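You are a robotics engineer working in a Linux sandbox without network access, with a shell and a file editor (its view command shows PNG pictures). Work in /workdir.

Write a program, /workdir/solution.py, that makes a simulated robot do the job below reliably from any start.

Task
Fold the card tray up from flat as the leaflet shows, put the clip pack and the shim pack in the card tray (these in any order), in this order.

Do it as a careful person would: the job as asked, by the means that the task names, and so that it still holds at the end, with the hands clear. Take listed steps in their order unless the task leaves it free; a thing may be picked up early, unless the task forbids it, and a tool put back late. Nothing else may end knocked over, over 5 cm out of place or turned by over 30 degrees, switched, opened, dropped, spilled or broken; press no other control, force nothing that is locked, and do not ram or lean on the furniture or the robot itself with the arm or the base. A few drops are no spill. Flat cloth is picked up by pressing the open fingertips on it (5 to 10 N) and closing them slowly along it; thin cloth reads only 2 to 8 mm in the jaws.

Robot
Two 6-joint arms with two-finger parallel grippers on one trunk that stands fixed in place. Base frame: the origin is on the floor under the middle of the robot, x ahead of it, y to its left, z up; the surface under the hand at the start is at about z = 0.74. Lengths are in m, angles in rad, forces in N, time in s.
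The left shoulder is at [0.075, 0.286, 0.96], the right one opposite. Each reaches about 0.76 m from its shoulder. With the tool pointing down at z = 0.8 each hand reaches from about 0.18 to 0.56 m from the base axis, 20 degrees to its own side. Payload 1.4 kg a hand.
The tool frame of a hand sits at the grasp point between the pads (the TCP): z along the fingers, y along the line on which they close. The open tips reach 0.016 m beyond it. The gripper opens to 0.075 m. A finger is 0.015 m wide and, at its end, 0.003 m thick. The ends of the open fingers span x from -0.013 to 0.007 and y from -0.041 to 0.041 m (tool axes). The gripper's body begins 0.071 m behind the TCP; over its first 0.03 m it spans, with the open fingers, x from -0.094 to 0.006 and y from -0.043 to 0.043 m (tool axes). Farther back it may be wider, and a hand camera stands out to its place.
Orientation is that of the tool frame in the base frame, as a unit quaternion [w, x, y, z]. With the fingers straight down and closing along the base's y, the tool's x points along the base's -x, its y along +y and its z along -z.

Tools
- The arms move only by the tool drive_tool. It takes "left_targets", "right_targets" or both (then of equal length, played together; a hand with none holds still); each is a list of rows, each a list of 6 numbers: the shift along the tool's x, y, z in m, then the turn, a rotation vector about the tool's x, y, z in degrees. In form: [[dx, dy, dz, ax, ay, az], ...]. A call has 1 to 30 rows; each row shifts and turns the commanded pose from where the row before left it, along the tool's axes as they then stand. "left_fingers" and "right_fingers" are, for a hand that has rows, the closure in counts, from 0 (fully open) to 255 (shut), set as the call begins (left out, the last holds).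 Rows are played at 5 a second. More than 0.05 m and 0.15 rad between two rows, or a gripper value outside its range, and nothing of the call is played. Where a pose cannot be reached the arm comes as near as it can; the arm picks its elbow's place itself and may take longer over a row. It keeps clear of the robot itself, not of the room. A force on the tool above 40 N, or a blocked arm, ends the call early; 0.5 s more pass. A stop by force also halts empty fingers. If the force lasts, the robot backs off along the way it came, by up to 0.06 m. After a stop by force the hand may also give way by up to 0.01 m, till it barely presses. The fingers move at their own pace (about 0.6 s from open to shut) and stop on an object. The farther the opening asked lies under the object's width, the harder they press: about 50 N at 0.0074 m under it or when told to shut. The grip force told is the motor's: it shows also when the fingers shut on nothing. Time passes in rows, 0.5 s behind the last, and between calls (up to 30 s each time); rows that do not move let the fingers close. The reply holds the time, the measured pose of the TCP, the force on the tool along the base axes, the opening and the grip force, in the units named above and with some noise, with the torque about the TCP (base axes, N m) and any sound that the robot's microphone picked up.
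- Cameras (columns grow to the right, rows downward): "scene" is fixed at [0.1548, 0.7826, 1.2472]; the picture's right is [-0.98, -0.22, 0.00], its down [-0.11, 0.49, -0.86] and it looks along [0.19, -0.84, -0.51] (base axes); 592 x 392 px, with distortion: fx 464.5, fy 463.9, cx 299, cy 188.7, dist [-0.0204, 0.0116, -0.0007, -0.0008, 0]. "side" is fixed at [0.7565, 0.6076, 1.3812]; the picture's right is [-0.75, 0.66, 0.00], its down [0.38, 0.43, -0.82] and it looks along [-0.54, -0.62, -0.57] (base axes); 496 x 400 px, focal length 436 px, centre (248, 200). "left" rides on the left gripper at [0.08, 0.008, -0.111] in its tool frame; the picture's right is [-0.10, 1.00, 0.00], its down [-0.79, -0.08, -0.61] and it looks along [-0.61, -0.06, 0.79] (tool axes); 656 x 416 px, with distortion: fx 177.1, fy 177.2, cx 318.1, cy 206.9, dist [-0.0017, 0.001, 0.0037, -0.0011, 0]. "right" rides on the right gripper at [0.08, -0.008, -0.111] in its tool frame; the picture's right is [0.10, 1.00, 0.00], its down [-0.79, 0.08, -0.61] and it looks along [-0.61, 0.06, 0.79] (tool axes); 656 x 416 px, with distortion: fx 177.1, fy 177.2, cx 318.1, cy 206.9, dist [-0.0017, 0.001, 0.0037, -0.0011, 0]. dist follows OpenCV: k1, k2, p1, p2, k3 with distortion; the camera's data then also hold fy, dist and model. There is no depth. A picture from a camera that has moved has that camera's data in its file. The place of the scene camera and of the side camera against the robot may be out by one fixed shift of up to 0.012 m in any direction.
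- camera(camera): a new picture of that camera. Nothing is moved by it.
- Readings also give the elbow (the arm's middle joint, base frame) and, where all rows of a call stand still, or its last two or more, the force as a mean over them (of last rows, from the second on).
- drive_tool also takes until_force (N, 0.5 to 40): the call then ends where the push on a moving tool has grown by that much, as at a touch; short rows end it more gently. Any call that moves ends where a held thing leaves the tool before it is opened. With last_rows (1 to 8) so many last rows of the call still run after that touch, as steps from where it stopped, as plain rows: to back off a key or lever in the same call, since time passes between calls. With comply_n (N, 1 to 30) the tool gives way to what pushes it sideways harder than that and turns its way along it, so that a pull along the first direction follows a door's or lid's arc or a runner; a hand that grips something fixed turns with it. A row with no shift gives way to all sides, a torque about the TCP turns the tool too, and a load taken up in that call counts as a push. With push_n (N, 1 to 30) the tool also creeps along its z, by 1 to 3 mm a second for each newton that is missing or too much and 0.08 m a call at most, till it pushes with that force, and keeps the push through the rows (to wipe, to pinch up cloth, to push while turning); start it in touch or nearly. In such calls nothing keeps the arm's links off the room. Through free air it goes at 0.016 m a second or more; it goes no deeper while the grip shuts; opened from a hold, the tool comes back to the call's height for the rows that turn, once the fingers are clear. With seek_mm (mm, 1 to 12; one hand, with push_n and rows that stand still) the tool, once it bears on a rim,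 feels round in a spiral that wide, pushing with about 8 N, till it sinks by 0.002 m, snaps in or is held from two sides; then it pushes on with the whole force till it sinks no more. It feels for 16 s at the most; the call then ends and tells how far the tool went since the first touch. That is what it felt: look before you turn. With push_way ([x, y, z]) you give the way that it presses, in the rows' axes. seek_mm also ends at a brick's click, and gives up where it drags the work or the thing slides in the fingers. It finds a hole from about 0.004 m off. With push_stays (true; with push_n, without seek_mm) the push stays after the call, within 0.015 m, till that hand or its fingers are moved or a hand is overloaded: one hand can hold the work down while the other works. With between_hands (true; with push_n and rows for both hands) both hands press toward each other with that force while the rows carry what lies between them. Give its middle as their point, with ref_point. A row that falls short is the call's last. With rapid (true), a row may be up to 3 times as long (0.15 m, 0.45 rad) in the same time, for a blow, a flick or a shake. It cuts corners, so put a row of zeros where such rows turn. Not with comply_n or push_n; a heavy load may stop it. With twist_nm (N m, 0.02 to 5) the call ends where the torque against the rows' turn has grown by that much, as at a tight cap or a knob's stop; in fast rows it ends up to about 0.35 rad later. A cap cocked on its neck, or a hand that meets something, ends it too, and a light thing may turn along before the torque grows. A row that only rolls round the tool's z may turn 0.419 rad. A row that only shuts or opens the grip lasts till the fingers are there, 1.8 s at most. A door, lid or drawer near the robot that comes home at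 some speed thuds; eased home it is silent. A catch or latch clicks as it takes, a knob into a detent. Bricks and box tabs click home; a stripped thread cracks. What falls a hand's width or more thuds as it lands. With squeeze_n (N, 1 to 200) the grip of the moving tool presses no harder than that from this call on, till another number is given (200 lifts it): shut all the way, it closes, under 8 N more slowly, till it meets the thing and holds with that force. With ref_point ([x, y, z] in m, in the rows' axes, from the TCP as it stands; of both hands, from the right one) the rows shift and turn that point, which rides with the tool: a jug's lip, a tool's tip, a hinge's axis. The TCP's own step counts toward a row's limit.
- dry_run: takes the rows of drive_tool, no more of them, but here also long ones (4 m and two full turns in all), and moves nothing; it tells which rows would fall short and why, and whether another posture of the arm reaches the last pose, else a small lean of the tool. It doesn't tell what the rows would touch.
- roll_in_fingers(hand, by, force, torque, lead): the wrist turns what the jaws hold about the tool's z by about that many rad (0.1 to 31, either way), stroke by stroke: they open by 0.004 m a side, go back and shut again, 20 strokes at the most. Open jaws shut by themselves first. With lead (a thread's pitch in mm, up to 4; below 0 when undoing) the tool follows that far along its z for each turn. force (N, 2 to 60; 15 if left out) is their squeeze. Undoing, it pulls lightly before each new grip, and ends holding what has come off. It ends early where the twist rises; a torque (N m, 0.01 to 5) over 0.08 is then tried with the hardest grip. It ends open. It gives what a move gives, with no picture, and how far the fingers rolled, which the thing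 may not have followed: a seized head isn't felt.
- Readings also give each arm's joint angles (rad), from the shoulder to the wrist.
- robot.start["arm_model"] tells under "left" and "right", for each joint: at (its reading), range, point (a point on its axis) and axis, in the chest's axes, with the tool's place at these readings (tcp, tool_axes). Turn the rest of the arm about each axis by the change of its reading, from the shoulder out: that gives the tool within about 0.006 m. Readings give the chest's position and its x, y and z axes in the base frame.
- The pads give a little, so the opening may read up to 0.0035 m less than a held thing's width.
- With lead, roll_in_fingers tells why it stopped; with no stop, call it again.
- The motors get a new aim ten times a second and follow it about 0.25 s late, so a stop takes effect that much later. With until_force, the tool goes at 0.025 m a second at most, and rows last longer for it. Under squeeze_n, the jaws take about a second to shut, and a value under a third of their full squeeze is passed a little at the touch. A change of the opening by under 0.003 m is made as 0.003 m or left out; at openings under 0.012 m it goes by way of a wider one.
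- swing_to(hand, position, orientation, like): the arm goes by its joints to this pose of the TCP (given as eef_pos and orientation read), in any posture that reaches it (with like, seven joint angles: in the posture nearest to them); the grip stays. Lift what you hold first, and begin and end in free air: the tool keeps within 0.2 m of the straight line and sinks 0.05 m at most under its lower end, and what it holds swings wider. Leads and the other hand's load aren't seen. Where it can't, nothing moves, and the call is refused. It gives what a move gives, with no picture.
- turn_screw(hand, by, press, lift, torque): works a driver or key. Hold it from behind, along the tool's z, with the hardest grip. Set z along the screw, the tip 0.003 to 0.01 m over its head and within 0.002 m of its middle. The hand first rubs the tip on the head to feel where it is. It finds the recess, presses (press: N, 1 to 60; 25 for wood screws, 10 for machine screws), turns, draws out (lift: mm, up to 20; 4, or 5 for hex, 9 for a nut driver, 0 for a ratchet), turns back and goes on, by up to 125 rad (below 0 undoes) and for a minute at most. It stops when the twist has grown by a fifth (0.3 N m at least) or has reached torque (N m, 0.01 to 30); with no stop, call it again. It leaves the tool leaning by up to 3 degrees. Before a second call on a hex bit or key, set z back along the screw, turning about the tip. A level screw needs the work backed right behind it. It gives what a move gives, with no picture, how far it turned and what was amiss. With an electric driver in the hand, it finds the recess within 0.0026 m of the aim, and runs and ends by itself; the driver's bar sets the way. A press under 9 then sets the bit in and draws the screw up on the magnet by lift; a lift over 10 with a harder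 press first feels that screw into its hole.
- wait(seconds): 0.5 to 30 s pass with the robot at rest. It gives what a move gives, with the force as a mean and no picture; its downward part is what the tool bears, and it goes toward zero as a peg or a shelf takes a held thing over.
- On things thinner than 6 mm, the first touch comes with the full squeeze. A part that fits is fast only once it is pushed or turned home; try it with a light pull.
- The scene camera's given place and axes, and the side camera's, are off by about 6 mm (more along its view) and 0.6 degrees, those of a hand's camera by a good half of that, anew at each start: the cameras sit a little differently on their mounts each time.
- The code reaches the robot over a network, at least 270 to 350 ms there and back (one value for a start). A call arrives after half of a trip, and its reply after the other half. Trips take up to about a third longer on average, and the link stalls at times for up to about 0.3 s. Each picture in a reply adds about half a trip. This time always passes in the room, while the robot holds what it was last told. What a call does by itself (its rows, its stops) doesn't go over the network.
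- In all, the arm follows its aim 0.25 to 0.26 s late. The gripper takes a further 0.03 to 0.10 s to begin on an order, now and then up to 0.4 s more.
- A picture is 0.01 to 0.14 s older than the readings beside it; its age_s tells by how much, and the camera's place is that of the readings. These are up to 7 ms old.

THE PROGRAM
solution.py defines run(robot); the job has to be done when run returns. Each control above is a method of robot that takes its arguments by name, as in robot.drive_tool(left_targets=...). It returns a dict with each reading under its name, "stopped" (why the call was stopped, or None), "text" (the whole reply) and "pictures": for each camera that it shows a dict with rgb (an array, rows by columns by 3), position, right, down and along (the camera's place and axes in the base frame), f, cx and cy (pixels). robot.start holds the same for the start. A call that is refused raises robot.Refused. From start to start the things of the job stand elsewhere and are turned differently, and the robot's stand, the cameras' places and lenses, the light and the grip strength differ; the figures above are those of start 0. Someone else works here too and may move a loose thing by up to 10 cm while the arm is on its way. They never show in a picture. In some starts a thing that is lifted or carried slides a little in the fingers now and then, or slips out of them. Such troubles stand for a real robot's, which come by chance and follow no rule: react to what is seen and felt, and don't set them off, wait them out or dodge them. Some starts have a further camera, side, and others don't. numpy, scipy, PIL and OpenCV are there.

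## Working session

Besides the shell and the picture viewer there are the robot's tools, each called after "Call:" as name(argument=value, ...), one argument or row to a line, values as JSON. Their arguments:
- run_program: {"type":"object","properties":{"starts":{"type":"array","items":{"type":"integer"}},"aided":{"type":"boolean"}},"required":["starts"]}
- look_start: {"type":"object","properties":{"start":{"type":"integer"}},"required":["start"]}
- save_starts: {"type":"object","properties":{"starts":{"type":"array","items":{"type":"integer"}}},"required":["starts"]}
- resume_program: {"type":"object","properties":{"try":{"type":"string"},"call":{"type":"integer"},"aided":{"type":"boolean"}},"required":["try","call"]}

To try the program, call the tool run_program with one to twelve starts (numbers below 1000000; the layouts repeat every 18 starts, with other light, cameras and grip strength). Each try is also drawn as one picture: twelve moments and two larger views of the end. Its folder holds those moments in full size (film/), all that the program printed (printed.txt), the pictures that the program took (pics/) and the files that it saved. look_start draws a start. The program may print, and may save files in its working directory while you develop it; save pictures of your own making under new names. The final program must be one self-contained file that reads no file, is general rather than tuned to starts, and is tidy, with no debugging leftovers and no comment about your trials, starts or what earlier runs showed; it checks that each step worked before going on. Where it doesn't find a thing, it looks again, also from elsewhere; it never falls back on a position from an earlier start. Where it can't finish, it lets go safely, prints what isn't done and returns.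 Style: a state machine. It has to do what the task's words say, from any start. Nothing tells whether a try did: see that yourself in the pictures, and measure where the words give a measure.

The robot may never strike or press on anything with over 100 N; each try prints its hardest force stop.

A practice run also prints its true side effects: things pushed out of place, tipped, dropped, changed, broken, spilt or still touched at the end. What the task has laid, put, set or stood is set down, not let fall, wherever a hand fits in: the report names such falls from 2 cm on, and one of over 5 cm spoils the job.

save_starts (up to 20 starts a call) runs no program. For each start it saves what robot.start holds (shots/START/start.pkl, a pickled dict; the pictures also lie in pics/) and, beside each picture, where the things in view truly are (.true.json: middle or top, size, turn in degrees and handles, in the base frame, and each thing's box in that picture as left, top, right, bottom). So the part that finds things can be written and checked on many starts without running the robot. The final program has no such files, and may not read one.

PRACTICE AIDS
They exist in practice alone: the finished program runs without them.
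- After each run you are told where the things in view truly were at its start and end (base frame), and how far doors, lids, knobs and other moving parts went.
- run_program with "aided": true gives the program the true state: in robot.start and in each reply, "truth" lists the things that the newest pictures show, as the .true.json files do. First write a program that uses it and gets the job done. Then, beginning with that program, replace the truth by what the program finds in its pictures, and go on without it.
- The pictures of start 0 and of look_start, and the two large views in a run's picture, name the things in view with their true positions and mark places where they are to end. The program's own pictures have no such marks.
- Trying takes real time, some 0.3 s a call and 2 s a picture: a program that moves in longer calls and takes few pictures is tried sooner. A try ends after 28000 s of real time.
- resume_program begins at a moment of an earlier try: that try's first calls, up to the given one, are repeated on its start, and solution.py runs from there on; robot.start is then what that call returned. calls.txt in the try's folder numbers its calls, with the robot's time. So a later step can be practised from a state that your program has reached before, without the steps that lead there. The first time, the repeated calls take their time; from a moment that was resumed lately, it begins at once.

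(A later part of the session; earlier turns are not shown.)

Call:
run_program(
  starts=[1041,1044,1045,1046,1047,1048,1049,1050,1051,1052],
)

```text
start 1041: the program ran to its end; ended at 1655 s after 755 calls; force stops 1, the hardest at 40 N; side effects: none; picture: runs/092_start1041/film.png
truly, at the start (base frame, m): card tray middle [0.412, -0.13, 0.741], turned 75.0 degrees; clip pack middle [0.502, 0.314, 0.753], turned -31.0 degrees; card tray inside top [0.408, -0.129, 0.743], turned 75.0 degrees; shim pack middle [0.545, -0.347, 0.751], turned 153.0 degrees; card tray left inner wall middle [0.358, -0.333, 0.741], turned to 0.0 degrees (shut 90.0, open 0.0); card tray left wall top middle [0.366, -0.299, 0.741], turned to 0.0 degrees (shut 90.0, open 0.0); card tray left back ear middle [0.283, -0.236, 0.741], turned to 0.0 degrees (shut 90.0, open 0.0); card tray left outer wall middle [0.375, -0.266, 0.741], turned to 0.0 degrees (shut 90.0, open 0.0); card tray left front ear middle [0.47, -0.286, 0.741], turned to 0.0 degrees (shut 90.0, open 0.0); card tray right inner wall middle [0.466, 0.072, 0.741], turned to 0.0 degrees (shut 90.0, open 0.0)
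truly, at the end (base frame, m): card tray middle [0.417, -0.03, 0.741], turned 87.0 degrees; clip pack middle [0.41, 0.016, 0.756], turned -93.0 degrees; card tray inside top [0.413, -0.029, 0.743], turned 87.0 degrees; shim pack middle [0.398, -0.071, 0.754], turned 88.0 degrees; card tray left wall top middle [0.412, -0.135, 0.805], turned to 81.2 degrees (shut 90.0, open 0.0); card tray left back ear middle [0.376, -0.133, 0.771], turned to 89.6 degrees (shut 90.0, open 0.0); card tray left outer wall middle [0.412, -0.138, 0.773], turned to 89.6 degrees (shut 90.0, open 0.0); card tray left inner wall middle [0.412, -0.131, 0.774], turned to 98.1 degrees (shut 90.0, open 0.0); card tray right wall top middle [0.422, 0.075, 0.805], turned to 80.7 degrees (shut 90.0, open 0.0); card tray left front ear middle [0.448, -0.136, 0.771], turned to 89.6 degrees (shut 90.0, open 0.0); card tray right back ear middle [0.386, 0.077, 0.771], turned to 89.6 degrees (shut 90.0, open 0.0); card tray right outer wall middle [0.422, 0.079, 0.773], turned to 89.6 degrees (shut 90.0, open 0.0); card tray right inner wall middle [0.422, 0.072, 0.774], turned to 98.6 degrees (shut 90.0, open 0.0); card tray back wall middle [0.351, -0.027, 0.773], turned to 90.8 degrees (shut 90.0, open 0.0); card tray front wall middle [0.483, -0.033, 0.773], turned to 90.3 degrees (shut 90.0, open 0.0)
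truly, parts that move: card tray left inner wall turns from 90 (shut) to 0 (open) degrees: 0 at the start, -0.2 to 104.5 on the way, 98.1 at the end; card tray left wall top turns from 90 (shut) to 0 (open) degrees: 0 at the start, -0.1 to 99.7 on the way, 81.2 at the end; card tray left back ear turns from 90 (shut) to 0 (open) degrees: 0 at the start, -13 to 144.4 on the way, 89.6 at the end; card tray left outer wall turns from 90 (shut) to 0 (open) degrees: 0 at the start, -0.1 to 90.4 on the way, 89.6 at the end; card tray left front ear turns from 90 (shut) to 0 (open) degrees: 0 at the start, 0 to 146.9 on the way, 89.6 at the end; card tray right inner wall turns from 90 (shut) to 0 (open) degrees: 0 at the start, -0.2 to 106.7 on the way, 98.6 at the end; card tray back wall turns from 90 (shut) to 0 (open) degrees: 0 at the start, 0 to 141.1 on the way, 90.8 at the end; card tray right back ear turns from 90 (shut) to 0 (open) degrees: 0 at the start, -13 to 145.9 on the way, 89.6 at the end
Trouble in the step "raise wall": stopped in row 5 (left hand): the force on the tool passed its limit at 40 N (the readings are from after the stop); the commanded pose is now the measured one
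The tray is folded and both packs are in it.

start 1044: the program ran to its end; ended at 1203 s after 554 calls; force stops 0; side effects: none; picture: runs/092_start1044/film.png
truly, at the start (base frame, m): card tray middle [0.337, -0.027, 0.741], turned 101.0 degrees; clip pack middle [0.322, 0.342, 0.753], turned 62.0 degrees; card tray inside top [0.333, -0.028, 0.743], turned 101.0 degrees; shim pack middle [0.411, -0.395, 0.751], turned 164.0 degrees; card tray right outer wall middle [0.311, 0.11, 0.741], turned to 0.0 degrees (shut 90.0, open 0.0); card tray left wall top middle [0.369, -0.199, 0.741], turned to 0.0 degrees (shut 90.0, open 0.0); card tray right wall top middle [0.305, 0.145, 0.741], turned to 0.0 degrees (shut 90.0, open 0.0); card tray left outer wall middle [0.363, -0.165, 0.741], turned to 0.0 degrees (shut 90.0, open 0.0); card tray left inner wall middle [0.375, -0.233, 0.741], turned to 0.0 degrees (shut 90.0, open 0.0); card tray right inner wall middle [0.299, 0.178, 0.741], turned to 0.0 degrees (shut 90.0, open 0.0); card tray left back ear middle [0.266, -0.177, 0.741], turned to 0.0 degrees (shut 90.0, open 0.0); card tray right front ear middle [0.408, 0.123, 0.741], turned to 0.0 degrees (shut 90.0, open 0.0); card tray right back ear middle [0.217, 0.088, 0.741], turned to 0.0 degrees (shut 90.0, open 0.0); card tray left front ear middle [0.457, -0.142, 0.741], turned to 0.0 degrees (shut 90.0, open 0.0); card tray front wall middle [0.434, -0.009, 0.741], turned to 0.0 degrees (shut 90.0, open 0.0); card tray back wall middle [0.24, -0.045, 0.741], turned to 0.0 degrees (shut 90.0, open 0.0)
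truly, at the end (base frame, m): card tray middle [0.399, -0.023, 0.741], turned 87.0 degrees; clip pack middle [0.392, 0.02, 0.756], turned 87.0 degrees; card tray inside top [0.395, -0.023, 0.743], turned 87.0 degrees; shim pack middle [0.382, -0.067, 0.754], turned 88.0 degrees; card tray left wall top middle [0.394, -0.128, 0.805], turned to 81.2 degrees (shut 90.0, open 0.0); card tray left back ear middle [0.358, -0.126, 0.771], turned to 89.6 degrees (shut 90.0, open 0.0); card tray left outer wall middle [0.394, -0.132, 0.773], turned to 89.6 degrees (shut 90.0, open 0.0); card tray left inner wall middle [0.394, -0.124, 0.774], turned to 98.1 degrees (shut 90.0, open 0.0); card tray left front ear middle [0.43, -0.13, 0.771], turned to 89.6 degrees (shut 90.0, open 0.0); card tray right wall top middle [0.405, 0.082, 0.805], turned to 80.4 degrees (shut 90.0, open 0.0); card tray right back ear middle [0.369, 0.084, 0.771], turned to 89.6 degrees (shut 90.0, open 0.0); card tray right outer wall middle [0.405, 0.085, 0.773], turned to 89.6 degrees (shut 90.0, open 0.0); card tray right inner wall middle [0.405, 0.078, 0.775], turned to 98.9 degrees (shut 90.0, open 0.0); card tray right front ear middle [0.441, 0.08, 0.771], turned to 89.6 degrees (shut 90.0, open 0.0); card tray back wall middle [0.333, -0.02, 0.773], turned to 90.7 degrees (shut 90.0, open 0.0); card tray front wall middle [0.466, -0.027, 0.773], turned to 90.4 degrees (shut 90.0, open 0.0)
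truly, parts that move: card tray right outer wall turns from 90 (shut) to 0 (open) degrees: 0 at the start, -0.1 to 94.9 on the way, 89.6 at the end; card tray left wall top turns from 90 (shut) to 0 (open) degrees: 0 at the start, 0 to 99.5 on the way, 81.2 at the end; card tray right wall top turns from 90 (shut) to 0 (open) degrees: 0 at the start, 0 to 99.1 on the way, 80.4 at the end; card tray left outer wall turns from 90 (shut) to 0 (open) degrees: 0 at the start, -0.1 to 90.4 on the way, 89.6 at the end; card tray left inner wall turns from 90 (shut) to 0 (open) degrees: 0 at the start, -0.2 to 109.9 on the way, 98.1 at the end; card tray right inner wall turns from 90 (shut) to 0 (open) degrees: 0 at the start, -0.2 to 108 on the way, 98.9 at the end; card tray left back ear turns from 90 (shut) to 0 (open) degrees: 0 at the start, -9.7 to 147.3 on the way, 89.6 at the end; card tray right front ear turns from 90 (shut) to 0 (open) degrees: 0 at the start, -7.1 to 143.1 on the way, 89.6 at the end
The tray is folded and both packs are in it.

start 1045: the program ran to its end; ended at 1299 s after 566 calls; force stops 0; side effects: none; picture: runs/092_start1045/film.png
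truly, at the start (base frame, m): card tray middle [0.532, 0.108, 0.741], turned -73.0 degrees; clip pack middle [0.646, 0.534, 0.753], turned -11.0 degrees; card tray inside top [0.536, 0.109, 0.743], turned -73.0 degrees; shim pack middle [0.563, -0.222, 0.751], turned 106.0 degrees; card tray left front ear middle [0.399, 0.207, 0.741], turned to 0.0 degrees (shut 90.0, open 0.0); card tray left wall top middle [0.479, 0.275, 0.741], turned to 0.0 degrees (shut 90.0, open 0.0); card tray left inner wall middle [0.469, 0.307, 0.741], turned to 0.0 degrees (shut 90.0, open 0.0); card tray left outer wall middle [0.49, 0.241, 0.741], turned to 0.0 degrees (shut 90.0, open 0.0); card tray front wall middle [0.438, 0.078, 0.741], turned to 0.0 degrees (shut 90.0, open 0.0); card tray left back ear middle [0.584, 0.265, 0.741], turned to 0.0 degrees (shut 90.0, open 0.0); card tray back wall middle [0.626, 0.137, 0.741], turned to 0.0 degrees (shut 90.0, open 0.0); card tray right front ear middle [0.48, -0.05, 0.741], turned to 0.0 degrees (shut 90.0, open 0.0); card tray right outer wall middle [0.574, -0.026, 0.741], turned to 0.0 degrees (shut 90.0, open 0.0); card tray right wall top middle [0.584, -0.059, 0.741], turned to 0.0 degrees (shut 90.0, open 0.0); card tray right back ear middle [0.665, 0.008, 0.741], turned to 0.0 degrees (shut 90.0, open 0.0)
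truly, at the end (base frame, m): card tray middle [0.413, 0.054, 0.741], turned -90.0 degrees; clip pack middle [0.397, 0.1, 0.756], turned -92.0 degrees; card tray inside top [0.417, 0.054, 0.743], turned -90.0 degrees; shim pack middle [0.404, 0.011, 0.754], turned 93.0 degrees; card tray left wall top middle [0.413, 0.159, 0.805], turned to 80.2 degrees (shut 90.0, open 0.0); card tray left front ear middle [0.377, 0.159, 0.771], turned to 89.6 degrees (shut 90.0, open 0.0); card tray left outer wall middle [0.414, 0.163, 0.773], turned to 89.6 degrees (shut 90.0, open 0.0); card tray left inner wall middle [0.413, 0.155, 0.775], turned to 99.1 degrees (shut 90.0, open 0.0); card tray left back ear middle [0.45, 0.159, 0.771], turned to 89.6 degrees (shut 90.0, open 0.0); card tray front wall middle [0.347, 0.054, 0.773], turned to 90.6 degrees (shut 90.0, open 0.0); card tray right wall top middle [0.413, -0.051, 0.805], turned to 80.5 degrees (shut 90.0, open 0.0); card tray right front ear middle [0.377, -0.051, 0.771], turned to 89.6 degrees (shut 90.0, open 0.0); card tray right outer wall middle [0.413, -0.054, 0.773], turned to 89.6 degrees (shut 90.0, open 0.0); card tray right inner wall middle [0.413, -0.047, 0.774], turned to 98.7 degrees (shut 90.0, open 0.0); card tray right back ear middle [0.449, -0.051, 0.771], turned to 89.6 degrees (shut 90.0, open 0.0); card tray back wall middle [0.48, 0.054, 0.773], turned to 90.3 degrees (shut 90.0, open 0.0)
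truly, parts that move: card tray left front ear turns from 90 (shut) to 0 (open) degrees: 0 at the start, -13.6 to 144.2 on the way, 89.6 at the end; card tray left wall top turns from 90 (shut) to 0 (open) degrees: 0 at the start, 0 to 98.6 on the way, 80.2 at the end; card tray left inner wall turns from 90 (shut) to 0 (open) degrees: 0 at the start, -0.1 to 109.5 on the way, 99.1 at the end; card tray left outer wall turns from 90 (shut) to 0 (open) degrees: 0 at the start, -0.1 to 94.9 on the way, 89.6 at the end; card tray front wall turns from 90 (shut) to 0 (open) degrees: 0 at the start, 0 to 141.4 on the way, 90.6 at the end; card tray left back ear turns from 90 (shut) to 0 (open) degrees: 0 at the start, -9.6 to 140.3 on the way, 89.6 at the end; card tray back wall turns from 90 (shut) to 0 (open) degrees: 0 at the start, 0 to 139.5 on the way, 90.3 at the end; card tray right front ear turns from 90 (shut) to 0 (open) degrees: 0 at the start, -13.6 to 146.4 on the way, 89.6 at the end
The tray is folded and both packs are in it.

start 1046: the program ran to its end; ended at 1336 s after 601 calls; force stops 0; side effects: none; picture: runs/092_start1046/film.png
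truly, at the start (base frame, m): card tray middle [0.532, 0.065, 0.741], turned -78.0 degrees; clip pack middle [0.59, 0.339, 0.753], turned 156.0 degrees; card tray inside top [0.536, 0.066, 0.743], turned -78.0 degrees; shim pack middle [0.522, -0.262, 0.751], turned 42.0 degrees; card tray right front ear middle [0.465, -0.087, 0.741], turned to 0.0 degrees (shut 90.0, open 0.0); card tray front wall middle [0.436, 0.045, 0.741], turned to 0.0 degrees (shut 90.0, open 0.0); card tray left inner wall middle [0.489, 0.27, 0.741], turned to 0.0 degrees (shut 90.0, open 0.0); card tray right outer wall middle [0.561, -0.072, 0.741], turned to 0.0 degrees (shut 90.0, open 0.0); card tray left front ear middle [0.41, 0.177, 0.741], turned to 0.0 degrees (shut 90.0, open 0.0); card tray right wall top middle [0.568, -0.106, 0.741], turned to 0.0 degrees (shut 90.0, open 0.0); card tray right inner wall middle [0.575, -0.14, 0.741], turned to 0.0 degrees (shut 90.0, open 0.0); card tray left wall top middle [0.496, 0.236, 0.741], turned to 0.0 degrees (shut 90.0, open 0.0); card tray left outer wall middle [0.503, 0.202, 0.741], turned to 0.0 degrees (shut 90.0, open 0.0)
truly, at the end (base frame, m): card tray middle [0.427, 0.056, 0.741], turned -91.0 degrees; clip pack middle [0.417, 0.098, 0.756], turned 89.0 degrees; card tray inside top [0.431, 0.056, 0.743], turned -91.0 degrees; shim pack middle [0.414, 0.017, 0.754], turned 90.0 degrees; card tray left wall top middle [0.428, 0.162, 0.805], turned to 81.0 degrees (shut 90.0, open 0.0); card tray left front ear middle [0.392, 0.162, 0.771], turned to 89.6 degrees (shut 90.0, open 0.0); card tray left outer wall middle [0.428, 0.165, 0.773], turned to 89.6 degrees (shut 90.0, open 0.0); card tray left inner wall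 middle [0.428, 0.158, 0.774], turned to 98.3 degrees (shut 90.0, open 0.0); card tray left back ear middle [0.465, 0.161, 0.771], turned to 89.6 degrees (shut 90.0, open 0.0); card tray front wall middle [0.361, 0.057, 0.773], turned to 90.7 degrees (shut 90.0, open 0.0); card tray right wall top middle [0.426, -0.049, 0.805], turned to 81.6 degrees (shut 90.0, open 0.0); card tray right front ear middle [0.39, -0.048, 0.771], turned to 89.6 degrees (shut 90.0, open 0.0); card tray right outer wall middle [0.426, -0.052, 0.773], turned to 89.6 degrees (shut 90.0, open 0.0); card tray right inner wall middle [0.426, -0.045, 0.774], turned to 97.7 degrees (shut 90.0, open 0.0); card tray right back ear middle [0.462, -0.049, 0.771], turned to 89.6 degrees (shut 90.0, open 0.0); card tray back wall middle [0.493, 0.056, 0.773], turned to 90.5 degrees (shut 90.0, open 0.0)
truly, parts that move: card tray right front ear turns from 90 (shut) to 0 (open) degrees: 0 at the start, -22.7 to 145.4 on the way, 89.6 at the end; card tray front wall turns from 90 (shut) to 0 (open) degrees: 0 at the start, 0 to 144.7 on the way, 90.7 at the end; card tray left inner wall turns from 90 (shut) to 0 (open) degrees: 0 at the start, -0.2 to 109.2 on the way, 98.3 at the end; card tray right outer wall turns from 90 (shut) to 0 (open) degrees: 0 at the start, -0.1 to 90.4 on the way, 89.6 at the end; card tray left front ear turns from 90 (shut) to 0 (open) degrees: 0 at the start, -22.7 to 141.9 on the way, 89.6 at the end; card tray right wall top turns from 90 (shut) to 0 (open) degrees: 0 at the start, 0 to 99.8 on the way, 81.6 at the end; card tray right inner wall turns from 90 (shut) to 0 (open) degrees: 0 at the start, -0.1 to 110.1 on the way, 97.7 at the end; card tray left wall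 top turns from 90 (shut) to 0 (open) degrees: 0 at the start, 0 to 99.7 on the way, 81 at the end
The tray is folded and both packs are in it.

start 1047: the program ran to its end; ended at 1263 s after 579 calls; force stops 0; side effects: none; picture: runs/092_start1047/film.png
truly, at the start (base frame, m): card tray middle [0.359, 0.169, 0.741], turned -62.0 degrees; clip pack middle [0.448, 0.469, 0.753], turned -74.0 degrees; card tray inside top [0.363, 0.17, 0.743], turned -62.0 degrees; shim pack middle [0.45, -0.2, 0.751], turned 65.0 degrees; card tray left inner wall middle [0.26, 0.353, 0.741], turned to 0.0 degrees (shut 90.0, open 0.0); card tray left wall top middle [0.276, 0.322, 0.741], turned to 0.0 degrees (shut 90.0, open 0.0); card tray left outer wall middle [0.293, 0.292, 0.741], turned to 0.0 degrees (shut 90.0, open 0.0); card tray left back ear middle [0.381, 0.333, 0.741], turned to 0.0 degrees (shut 90.0, open 0.0); card tray left front ear middle [0.21, 0.241, 0.741], turned to 0.0 degrees (shut 90.0, open 0.0); card tray right front ear middle [0.338, 0.004, 0.741], turned to 0.0 degrees (shut 90.0, open 0.0); card tray right inner wall middle [0.459, -0.016, 0.741], turned to 0.0 degrees (shut 90.0, open 0.0)
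truly, at the end (base frame, m): card tray middle [0.385, 0.058, 0.741], turned -87.0 degrees; clip pack middle [0.371, 0.098, 0.756], turned -86.0 degrees; card tray inside top [0.389, 0.058, 0.743], turned -87.0 degrees; shim pack middle [0.378, 0.012, 0.754], turned 93.0 degrees; card tray left wall top middle [0.379, 0.163, 0.805], turned to 80.6 degrees (shut 90.0, open 0.0); card tray left front ear middle [0.343, 0.16, 0.771], turned to 89.6 degrees (shut 90.0, open 0.0); card tray left outer wall middle [0.379, 0.166, 0.773], turned to 89.6 degrees (shut 90.0, open 0.0); card tray left inner wall middle [0.379, 0.159, 0.774], turned to 98.7 degrees (shut 90.0, open 0.0); card tray left back ear middle [0.415, 0.165, 0.771], turned to 89.6 degrees (shut 90.0, open 0.0); card tray right wall top middle [0.391, -0.047, 0.805], turned to 81.1 degrees (shut 90.0, open 0.0); card tray front wall middle [0.319, 0.054, 0.773], turned to 90.7 degrees (shut 90.0, open 0.0); card tray right outer wall middle [0.392, -0.051, 0.773], turned to 89.6 degrees (shut 90.0, open 0.0); card tray right inner wall middle [0.391, -0.044, 0.774], turned to 98.1 degrees (shut 90.0, open 0.0); card tray back wall middle [0.451, 0.061, 0.773], turned to 90.5 degrees (shut 90.0, open 0.0); card tray right back ear middle [0.428, -0.045, 0.771], turned to 89.6 degrees (shut 90.0, open 0.0)
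truly, parts that move: card tray left inner wall turns from 90 (shut) to 0 (open) degrees: 0 at the start, -0.1 to 109.4 on the way, 98.7 at the end; card tray left wall top turns from 90 (shut) to 0 (open) degrees: 0 at the start, 0 to 98.6 on the way, 80.6 at the end; card tray left outer wall turns from 90 (shut) to 0 (open) degrees: 0 at the start, -0.1 to 93.9 on the way, 89.6 at the end; card tray left back ear turns from 90 (shut) to 0 (open) degrees: 0 at the start, -14.7 to 140.7 on the way, 89.6 at the end; card tray left front ear turns from 90 (shut) to 0 (open) degrees: 0 at the start, -17.7 to 151.7 on the way, 89.6 at the end; card tray right front ear turns from 90 (shut) to 0 (open) degrees: 0 at the start, -17.7 to 150.4 on the way, 89.6 at the end; card tray right inner wall turns from 90 (shut) to 0 (open) degrees: 0 at the start, -0.2 to 109.5 on the way, 98.1 at the end; card tray front wall turns from 90 (shut) to 0 (open) degrees: 0 at the start, 0 to 142.9 on the way, 90.7 at the end
The tray is folded and both packs are in it.

start 1048: the program ran to its end; ended at 1468 s after 669 calls; force stops 0; side effects: none; picture: runs/092_start1048/film.png
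truly, at the start (base frame, m): card tray middle [0.325, -0.054, 0.741], turned -68.0 degrees; clip pack middle [0.509, 0.183, 0.753], turned 165.0 degrees; card tray inside top [0.328, -0.053, 0.743], turned -68.0 degrees; shim pack middle [0.42, -0.408, 0.751], turned 172.0 degrees; card tray right outer wall middle [0.378, -0.184, 0.741], turned to 0.0 degrees (shut 90.0, open 0.0); card tray right front ear middle [0.286, -0.216, 0.741], turned to 0.0 degrees (shut 90.0, open 0.0); card tray right wall top middle [0.391, -0.216, 0.741], turned to 0.0 degrees (shut 90.0, open 0.0); card tray right inner wall middle [0.404, -0.248, 0.741], turned to 0.0 degrees (shut 90.0, open 0.0); card tray right back ear middle [0.465, -0.142, 0.741], turned to 0.0 degrees (shut 90.0, open 0.0); card tray front wall middle [0.234, -0.091, 0.741], turned to 0.0 degrees (shut 90.0, open 0.0); card tray back wall middle [0.415, -0.017, 0.741], turned to 0.0 degrees (shut 90.0, open 0.0); card tray left front ear middle [0.184, 0.034, 0.741], turned to 0.0 degrees (shut 90.0, open 0.0); card tray left outer wall middle [0.271, 0.075, 0.741], turned to 0.0 degrees (shut 90.0, open 0.0); card tray left back ear middle [0.363, 0.107, 0.741], turned to 0.0 degrees (shut 90.0, open 0.0); card tray left wall top middle [0.258, 0.108, 0.741], turned to 0.0 degrees (shut 90.0, open 0.0); card tray left inner wall middle [0.245, 0.139, 0.741], turned to 0.0 degrees (shut 90.0, open 0.0)
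truly, at the end (base frame, m): card tray middle [0.409, -0.012, 0.741], turned -90.0 degrees; clip pack middle [0.401, 0.028, 0.756], turned 90.0 degrees; card tray inside top [0.413, -0.012, 0.743], turned -90.0 degrees; shim pack middle [0.394, -0.056, 0.754], turned 90.0 degrees; card tray right wall top middle [0.409, -0.117, 0.805], turned to 80.4 degrees (shut 90.0, open 0.0); card tray right front ear middle [0.373, -0.117, 0.771], turned to 89.6 degrees (shut 90.0, open 0.0); card tray right outer wall middle [0.409, -0.12, 0.773], turned to 89.6 degrees (shut 90.0, open 0.0); card tray right inner wall middle [0.409, -0.113, 0.775], turned to 98.9 degrees (shut 90.0, open 0.0); card tray left wall top middle [0.408, 0.093, 0.805], turned to 81.0 degrees (shut 90.0, open 0.0); card tray left outer wall middle [0.408, 0.097, 0.773], turned to 89.6 degrees (shut 90.0, open 0.0); card tray right back ear middle [0.446, -0.117, 0.772], turned to 89.6 degrees (shut 90.0, open 0.0); card tray left inner wall middle [0.408, 0.09, 0.774], turned to 98.3 degrees (shut 90.0, open 0.0); card tray left back ear middle [0.445, 0.093, 0.772], turned to 89.6 degrees (shut 90.0, open 0.0); card tray front wall middle [0.343, -0.012, 0.773], turned to 90.7 degrees (shut 90.0, open 0.0); card tray back wall middle [0.476, -0.011, 0.773], turned to 89.2 degrees (shut 90.0, open 0.0)
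truly, parts that move: card tray right outer wall turns from 90 (shut) to 0 (open) degrees: 0 at the start, -0.1 to 90.4 on the way, 89.6 at the end; card tray right front ear turns from 90 (shut) to 0 (open) degrees: 0 at the start, -27.9 to 148.5 on the way, 89.6 at the end; card tray right wall top turns from 90 (shut) to 0 (open) degrees: 0 at the start, -0.1 to 99.4 on the way, 80.4 at the end; card tray right inner wall turns from 90 (shut) to 0 (open) degrees: 0 at the start, -0.1 to 109.9 on the way, 98.9 at the end; card tray right back ear turns from 90 (shut) to 0 (open) degrees: 0 at the start, -16 to 141.5 on the way, 89.6 at the end; card tray front wall turns from 90 (shut) to 0 (open) degrees: 0 at the start, 0 to 147 on the way, 90.7 at the end; card tray back wall turns from 90 (shut) to 0 (open) degrees: 0 at the start, 0 to 142.2 on the way, 89.2 at the end; card tray left front ear turns from 90 (shut) to 0 (open) degrees: 0 at the start, -27.9 to 145.3 on the way, 89.6 at the end
The tray is folded and both packs are in it.

start 1049: the program ran to its end; ended at 1491 s after 685 calls; force stops 0; side effects: none; picture: runs/092_start1049/film.png
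truly, at the start (base frame, m): card tray middle [0.267, 0.202, 0.741], turned -54.0 degrees; clip pack middle [0.105, 0.507, 0.753], turned -159.0 degrees; card tray inside top [0.27, 0.204, 0.743], turned -54.0 degrees; shim pack middle [0.394, -0.097, 0.751], turned -63.0 degrees; card tray right front ear middle [0.267, 0.036, 0.741], turned to 0.0 degrees (shut 90.0, open 0.0); card tray right outer wall middle [0.348, 0.088, 0.741], turned to 0.0 degrees (shut 90.0, open 0.0); card tray right wall top middle [0.369, 0.06, 0.741], turned to 0.0 degrees (shut 90.0, open 0.0); card tray front wall middle [0.187, 0.144, 0.741], turned to 0.0 degrees (shut 90.0, open 0.0); card tray right inner wall middle [0.389, 0.032, 0.741], turned to 0.0 degrees (shut 90.0, open 0.0); card tray right back ear middle [0.424, 0.149, 0.741], turned to 0.0 degrees (shut 90.0, open 0.0); card tray back wall middle [0.346, 0.259, 0.741], turned to 0.0 degrees (shut 90.0, open 0.0); card tray left front ear middle [0.109, 0.255, 0.741], turned to 0.0 degrees (shut 90.0, open 0.0); card tray left inner wall middle [0.144, 0.372, 0.741], turned to 0.0 degrees (shut 90.0, open 0.0); card tray left outer wall middle [0.185, 0.315, 0.741], turned to 0.0 degrees (shut 90.0, open 0.0); card tray left wall top middle [0.164, 0.344, 0.741], turned to 0.0 degrees (shut 90.0, open 0.0); card tray left back ear middle [0.266, 0.368, 0.741], turned to 0.0 degrees (shut 90.0, open 0.0)
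truly, at the end (base frame, m): card tray middle [0.405, 0.058, 0.741], turned -82.0 degrees; clip pack middle [0.385, 0.101, 0.756], turned 97.0 degrees; card tray inside top [0.409, 0.059, 0.743], turned -82.0 degrees; shim pack middle [0.397, 0.015, 0.754], turned -81.0 degrees; card tray left wall top middle [0.391, 0.162, 0.805], turned to 81.0 degrees (shut 90.0, open 0.0); card tray left outer wall middle [0.39, 0.165, 0.773], turned to 89.6 degrees (shut 90.0, open 0.0); card tray left inner wall middle [0.391, 0.158, 0.774], turned to 98.3 degrees (shut 90.0, open 0.0); card tray left back ear middle [0.427, 0.167, 0.772], turned to 89.6 degrees (shut 90.0, open 0.0); leaflet middle [0.468, 0.488, 0.873], turned -39.0 degrees; card tray front wall middle [0.34, 0.049, 0.773], turned to 90.7 degrees (shut 90.0, open 0.0); card tray back wall middle [0.471, 0.067, 0.773], turned to 90.0 degrees (shut 90.0, open 0.0); card tray right front ear middle [0.384, -0.051, 0.771], turned to 89.6 degrees (shut 90.0, open 0.0); card tray right wall top middle [0.419, -0.046, 0.805], turned to 81.2 degrees (shut 90.0, open 0.0); card tray right outer wall middle [0.42, -0.05, 0.773], turned to 89.6 degrees (shut 90.0, open 0.0); card tray right inner wall middle [0.419, -0.042, 0.774], turned to 98.0 degrees (shut 90.0, open 0.0); card tray right back ear middle [0.456, -0.041, 0.772], turned to 89.6 degrees (shut 90.0, open 0.0)
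truly, parts that move: card tray right front ear turns from 90 (shut) to 0 (open) degrees: 0 at the start, -14.9 to 137.8 on the way, 89.6 at the end; card tray right outer wall turns from 90 (shut) to 0 (open) degrees: 0 at the start, -0.6 to 90.4 on the way, 89.6 at the end; card tray right wall top turns from 90 (shut) to 0 (open) degrees: 0 at the start, -0.1 to 99.7 on the way, 81.2 at the end; card tray front wall turns from 90 (shut) to 0 (open) degrees: 0 at the start, 0 to 142 on the way, 90.7 at the end; card tray right inner wall turns from 90 (shut) to 0 (open) degrees: 0 at the start, 0 to 108.8 on the way, 98 at the end; card tray right back ear turns from 90 (shut) to 0 (open) degrees: 0 at the start, -18.3 to 141.5 on the way, 89.6 at the end; card tray back wall turns from 90 (shut) to 0 (open) degrees: 0 at the start, 0 to 143.1 on the way, 90 at the end; card tray left front ear turns from 90 (shut) to 0 (open) degrees: 0 at the start, -14.9 to 141.7 on the way, 89.6 at the end
The tray is folded and both packs are in it.

start 1050: the program ran to its end; ended at 1211 s after 541 calls; force stops 0; side effects: none; picture: runs/092_start1050/film.png
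truly, at the start (base frame, m): card tray middle [0.438, -0.08, 0.741], turned -90.0 degrees; clip pack middle [0.43, 0.351, 0.753], turned -19.0 degrees; card tray inside top [0.442, -0.08, 0.743], turned -90.0 degrees; shim pack middle [0.593, -0.368, 0.751], turned -32.0 degrees; card tray left front ear middle [0.342, 0.056, 0.741], turned to 0.0 degrees (shut 90.0, open 0.0); card tray left inner wall middle [0.439, 0.129, 0.741], turned to 0.0 degrees (shut 90.0, open 0.0); card tray left wall top middle [0.439, 0.095, 0.741], turned to 0.0 degrees (shut 90.0, open 0.0); card tray left outer wall middle [0.439, 0.06, 0.741], turned to 0.0 degrees (shut 90.0, open 0.0); card tray front wall middle [0.34, -0.079, 0.741], turned to 0.0 degrees (shut 90.0, open 0.0); card tray left back ear middle [0.535, 0.054, 0.741], turned to 0.0 degrees (shut 90.0, open 0.0); card tray back wall middle [0.536, -0.08, 0.741], turned to 0.0 degrees (shut 90.0, open 0.0); card tray right inner wall middle [0.437, -0.289, 0.741], turned to 0.0 degrees (shut 90.0, open 0.0); card tray right wall top middle [0.437, -0.255, 0.741], turned to 0.0 degrees (shut 90.0, open 0.0); card tray right front ear middle [0.34, -0.214, 0.741], turned to 0.0 degrees (shut 90.0, open 0.0); card tray right outer wall middle [0.437, -0.22, 0.741], turned to 0.0 degrees (shut 90.0, open 0.0)
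truly, at the end (base frame, m): card tray middle [0.397, -0.013, 0.741], turned -92.0 degrees; clip pack middle [0.391, 0.03, 0.756], turned -92.0 degrees; card tray inside top [0.401, -0.013, 0.743], turned -92.0 degrees; shim pack middle [0.385, -0.055, 0.754], turned -91.0 degrees; card tray right wall top middle [0.394, -0.118, 0.805], turned to 80.4 degrees (shut 90.0, open 0.0); card tray right front ear middle [0.358, -0.117, 0.771], turned to 89.6 degrees (shut 90.0, open 0.0); card tray left wall top middle [0.4, 0.092, 0.805], turned to 80.5 degrees (shut 90.0, open 0.0); card tray right outer wall middle [0.394, -0.121, 0.773], turned to 89.6 degrees (shut 90.0, open 0.0); card tray right inner wall middle [0.394, -0.114, 0.774], turned to 98.8 degrees (shut 90.0, open 0.0); card tray left front ear middle [0.364, 0.093, 0.771], turned to 89.6 degrees (shut 90.0, open 0.0); card tray left outer wall middle [0.4, 0.096, 0.773], turned to 89.6 degrees (shut 90.0, open 0.0); card tray right back ear middle [0.431, -0.119, 0.772], turned to 89.6 degrees (shut 90.0, open 0.0); card tray left inner wall middle [0.4, 0.089, 0.774], turned to 98.8 degrees (shut 90.0, open 0.0); card tray left back ear middle [0.437, 0.091, 0.772], turned to 89.6 degrees (shut 90.0, open 0.0); card tray front wall middle [0.331, -0.011, 0.773], turned to 90.8 degrees (shut 90.0, open 0.0); card tray back wall middle [0.464, -0.015, 0.773], turned to 89.2 degrees (shut 90.0, open 0.0)
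truly, parts that move: card tray left front ear turns from 90 (shut) to 0 (open) degrees: 0 at the start, -16.1 to 140.4 on the way, 89.6 at the end; card tray left inner wall turns from 90 (shut) to 0 (open) degrees: 0 at the start, -0.1 to 108.5 on the way, 98.8 at the end; card tray left wall top turns from 90 (shut) to 0 (open) degrees: 0 at the start, 0 to 99.2 on the way, 80.5 at the end; card tray left outer wall turns from 90 (shut) to 0 (open) degrees: 0 at the start, -0.1 to 94.7 on the way, 89.6 at the end; card tray front wall turns from 90 (shut) to 0 (open) degrees: 0 at the start, 0 to 142.3 on the way, 90.8 at the end; card tray left back ear turns from 90 (shut) to 0 (open) degrees: 0 at the start, -16.2 to 141.7 on the way, 89.6 at the end; card tray back wall turns from 90 (shut) to 0 (open) degrees: 0 at the start, 0 to 142.3 on the way, 89.2 at the end; card tray right inner wall turns from 90 (shut) to 0 (open) degrees: 0 at the start, -0.2 to 109.9 on the way, 98.8 at the end
The tray is folded and both packs are in it.

start 1051: the program ran to its end; ended at 1344 s after 615 calls; force stops 0; side effects: none; picture: runs/092_start1051/film.png
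truly, at the start (base frame, m): card tray middle [0.414, -0.106, 0.741], turned -90.0 degrees; clip pack middle [0.531, 0.148, 0.753], turned -6.0 degrees; card tray inside top [0.418, -0.106, 0.743], turned -90.0 degrees; shim pack middle [0.594, -0.284, 0.751], turned -131.0 degrees; card tray right inner wall middle [0.414, -0.315, 0.741], turned to 0.0 degrees (shut 90.0, open 0.0); card tray right front ear middle [0.317, -0.241, 0.741], turned to 0.0 degrees (shut 90.0, open 0.0); card tray right wall top middle [0.414, -0.281, 0.741], turned to 0.0 degrees (shut 90.0, open 0.0); card tray right outer wall middle [0.414, -0.246, 0.741], turned to 0.0 degrees (shut 90.0, open 0.0); card tray left inner wall middle [0.414, 0.103, 0.741], turned to 0.0 degrees (shut 90.0, open 0.0)
truly, at the end (base frame, m): card tray middle [0.378, -0.022, 0.741], turned -95.0 degrees; clip pack middle [0.372, 0.024, 0.756], turned 86.0 degrees; card tray inside top [0.382, -0.023, 0.743], turned -95.0 degrees; shim pack middle [0.358, -0.065, 0.754], turned -95.0 degrees; card tray right wall top middle [0.368, -0.127, 0.805], turned to 80.1 degrees (shut 90.0, open 0.0); card tray right front ear middle [0.332, -0.124, 0.771], turned to 89.6 degrees (shut 90.0, open 0.0); card tray right outer wall middle [0.368, -0.131, 0.773], turned to 89.6 degrees (shut 90.0, open 0.0); card tray right inner wall middle [0.368, -0.123, 0.775], turned to 99.1 degrees (shut 90.0, open 0.0); card tray right back ear middle [0.405, -0.131, 0.772], turned to 89.6 degrees (shut 90.0, open 0.0); card tray left wall top middle [0.387, 0.082, 0.805], turned to 80.4 degrees (shut 90.0, open 0.0); card tray left front ear middle [0.351, 0.085, 0.771], turned to 89.6 degrees (shut 90.0, open 0.0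); card tray left outer wall middle [0.387, 0.086, 0.773], turned to 89.6 degrees (shut 90.0, open 0.0); card tray left inner wall middle [0.387, 0.078, 0.774], turned to 98.8 degrees (shut 90.0, open 0.0); card tray left back ear middle [0.424, 0.079, 0.772], turned to 89.6 degrees (shut 90.0, open 0.0); card tray front wall middle [0.312, -0.017, 0.773], turned to 90.7 degrees (shut 90.0, open 0.0); card tray back wall middle [0.444, -0.029, 0.773], turned to 89.3 degrees (shut 90.0, open 0.0)
truly, parts that move: card tray right inner wall turns from 90 (shut) to 0 (open) degrees: 0 at the start, -0.2 to 106.7 on the way, 99.1 at the end; card tray right front ear turns from 90 (shut) to 0 (open) degrees: 0 at the start, -18.2 to 146.7 on the way, 89.6 at the end; card tray right wall top turns from 90 (shut) to 0 (open) degrees: 0 at the start, 0 to 99.6 on the way, 80.1 at the end; card tray right outer wall turns from 90 (shut) to 0 (open) degrees: 0 at the start, -0.1 to 90.4 on the way, 89.6 at the end; card tray left inner wall turns from 90 (shut) to 0 (open) degrees: 0 at the start, -0.1 to 105.9 on the way, 98.8 at the end; card tray front wall turns from 90 (shut) to 0 (open) degrees: 0 at the start, 0 to 143.1 on the way, 90.7 at the end; card tray left wall top turns from 90 (shut) to 0 (open) degrees: 0 at the start, 0 to 99.8 on the way, 80.4 at the end; card tray left front ear turns from 90 (shut) to 0 (open) degrees: 0 at the start, -18.2 to 143 on the way, 89.6 at the end
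The tray is folded and both packs are in it.

start 1052: the program ran to its end; ended at 1261 s after 576 calls; force stops 0; side effects: none; picture: runs/092_start1052/film.png
truly, at the start (base frame, m): card tray middle [0.414, 0.068, 0.741], turned -117.0 degrees; clip pack middle [0.532, 0.338, 0.753], turned -13.0 degrees; card tray inside top [0.417, 0.066, 0.743], turned -117.0 degrees; shim pack middle [0.445, -0.287, 0.751], turned 75.0 degrees; card tray right wall top middle [0.335, -0.088, 0.741], turned to 0.0 degrees (shut 90.0, open 0.0); card tray right outer wall middle [0.35, -0.057, 0.741], turned to 0.0 degrees (shut 90.0, open 0.0); card tray right inner wall middle [0.319, -0.118, 0.741], turned to 0.0 degrees (shut 90.0, open 0.0); card tray right front ear middle [0.267, -0.008, 0.741], turned to 0.0 degrees (shut 90.0, open 0.0); card tray right back ear middle [0.439, -0.096, 0.741], turned to 0.0 degrees (shut 90.0, open 0.0); card tray front wall middle [0.326, 0.113, 0.741], turned to 0.0 degrees (shut 90.0, open 0.0); card tray back wall middle [0.501, 0.023, 0.741], turned to 0.0 degrees (shut 90.0, open 0.0); card tray left outer wall middle [0.477, 0.193, 0.741], turned to 0.0 degrees (shut 90.0, open 0.0); card tray left front ear middle [0.389, 0.232, 0.741], turned to 0.0 degrees (shut 90.0, open 0.0); card tray left back ear middle [0.561, 0.144, 0.741], turned to 0.0 degrees (shut 90.0, open 0.0); card tray left wall top middle [0.493, 0.224, 0.741], turned to 0.0 degrees (shut 90.0, open 0.0); card tray left inner wall middle [0.509, 0.254, 0.741], turned to 0.0 degrees (shut 90.0, open 0.0)
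truly, at the end (base frame, m): card tray middle [0.404, 0.061, 0.741], turned -89.0 degrees; clip pack middle [0.393, 0.105, 0.756], turned -89.0 degrees; card tray inside top [0.408, 0.061, 0.743], turned -89.0 degrees; shim pack middle [0.393, 0.019, 0.754], turned 91.0 degrees; card tray left wall top middle [0.403, 0.166, 0.805], turned to 80.5 degrees (shut 90.0, open 0.0); card tray left front ear middle [0.366, 0.166, 0.771], turned to 89.6 degrees (shut 90.0, open 0.0); card tray left outer wall middle [0.403, 0.17, 0.773], turned to 89.6 degrees (shut 90.0, open 0.0); card tray left inner wall middle [0.403, 0.163, 0.774], turned to 98.8 degrees (shut 90.0, open 0.0); card tray left back ear middle [0.44, 0.167, 0.772], turned to 89.6 degrees (shut 90.0, open 0.0); card tray front wall middle [0.338, 0.06, 0.773], turned to 90.7 degrees (shut 90.0, open 0.0); card tray right wall top middle [0.405, -0.044, 0.805], turned to 80.2 degrees (shut 90.0, open 0.0); card tray right front ear middle [0.369, -0.044, 0.771], turned to 89.6 degrees (shut 90.0, open 0.0); card tray right outer wall middle [0.406, -0.047, 0.773], turned to 89.6 degrees (shut 90.0, open 0.0); card tray right inner wall middle [0.405, -0.04, 0.775], turned to 99.0 degrees (shut 90.0, open 0.0); card tray back wall middle [0.471, 0.062, 0.773], turned to 89.3 degrees (shut 90.0, open 0.0); card tray right back ear middle [0.442, -0.043, 0.772], turned to 89.6 degrees (shut 90.0, open 0.0)
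truly, parts that move: card tray right wall top turns from 90 (shut) to 0 (open) degrees: 0 at the start, 0 to 99.4 on the way, 80.2 at the end; card tray right outer wall turns from 90 (shut) to 0 (open) degrees: 0 at the start, -0.1 to 90.4 on the way, 89.6 at the end; card tray right inner wall turns from 90 (shut) to 0 (open) degrees: 0 at the start, -0.2 to 105.7 on the way, 99 at the end; card tray right front ear turns from 90 (shut) to 0 (open) degrees: 0 at the start, -12.8 to 145.3 on the way, 89.6 at the end; card tray right back ear turns from 90 (shut) to 0 (open) degrees: 0 at the start, -14.3 to 141.8 on the way, 89.6 at the end; card tray front wall turns from 90 (shut) to 0 (open) degrees: 0 at the start, 0 to 141 on the way, 90.7 at the end; card tray back wall turns from 90 (shut) to 0 (open) degrees: 0 at the start, 0 to 141.7 on the way, 89.3 at the end; card tray left outer wall turns from 90 (shut) to 0 (open) degrees: 0 at the start, -0.1 to 95 on the way, 89.6 at the end
The tray is folded and both packs are in it.
```

```bash
cd /workdir; cmp solution.py final_092.py && echo same; ls runs/092_start1041 runs/092_start1041/film; cat mont.py; grep -n -i "stop\|limit" runs/092_start1041/calls.txt | cut -c1-220 | head -20; head -5 runs/092_start1041/calls.txt | cut -c1-300
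```

```text
same
runs/092_start1041:
calls.txt
film
film.png
pics
printed.txt
solution.py

runs/092_start1041/film:
00_0s.png
01_46s.png
02_100s.png
03_145s.png
04_244s.png
05_391s.png
06_599s.png
07_784s.png
08_967s.png
09_1130s.png
10_1392s.png
11_1655s.png
import sys,glob,pickle,cv2,numpy as np
# mont.py run n1,n2.. [scale] [crop x0,y0,x1,y1]
r=glob.glob('runs/%s*'%sys.argv[1])[0];d=pickle.load(open(r+'/log.pkl','rb'))
C=[e for e in d['log'] if e['kind']=='cam']
if sys.argv[2].startswith('-'): C=C[int(sys.argv[2]):]
elif ':' in sys.argv[2]: a,b=map(int,sys.argv[2].split(':'));C=[e for e in C if a<=e['n']<=b]
elif sys.argv[2]!='all': C=[e for e in C if str(e['n']) in sys.argv[2].split(',')]
sc=float(sys.argv[3]) if len(sys.argv)>3 else 1
ims=[]
for e in C:
    im=np.zeros((416,656,3),np.uint8);a=e['c']['rgb'][:416,:656,::-1];im[:a.shape[0],:a.shape[1]]=a
    if len(sys.argv)>4: x0,y0,x1,y1=map(int,sys.argv[4].split(','));im=im[y0:y1,x0:x1]
    im=cv2.resize(im,None,fx=sc,fy=sc,interpolation=cv2.INTER_CUBIC if sc>1 else cv2.INTER_AREA);cv2.putText(im,'%d %s'%(e['n'],e['name']),(3,15),0,.55,(0,255,255),1);ims.append(im)
k=max(1,min(len(ims),1990//ims[0].shape[1]))
if len(ims)==4 and k==3:k=2
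while len(ims)%k: ims.append(ims[0]*0)
cv2.imwrite('v/a.png',np.vstack([np.hstack(ims[i:i+k]) for i in range(0,len(ims),k)]))
1 3.2 s drive_tool
2 3.6 s camera
3 4.2 s camera
4 4.7 s camera
5 5.3 s camera
```

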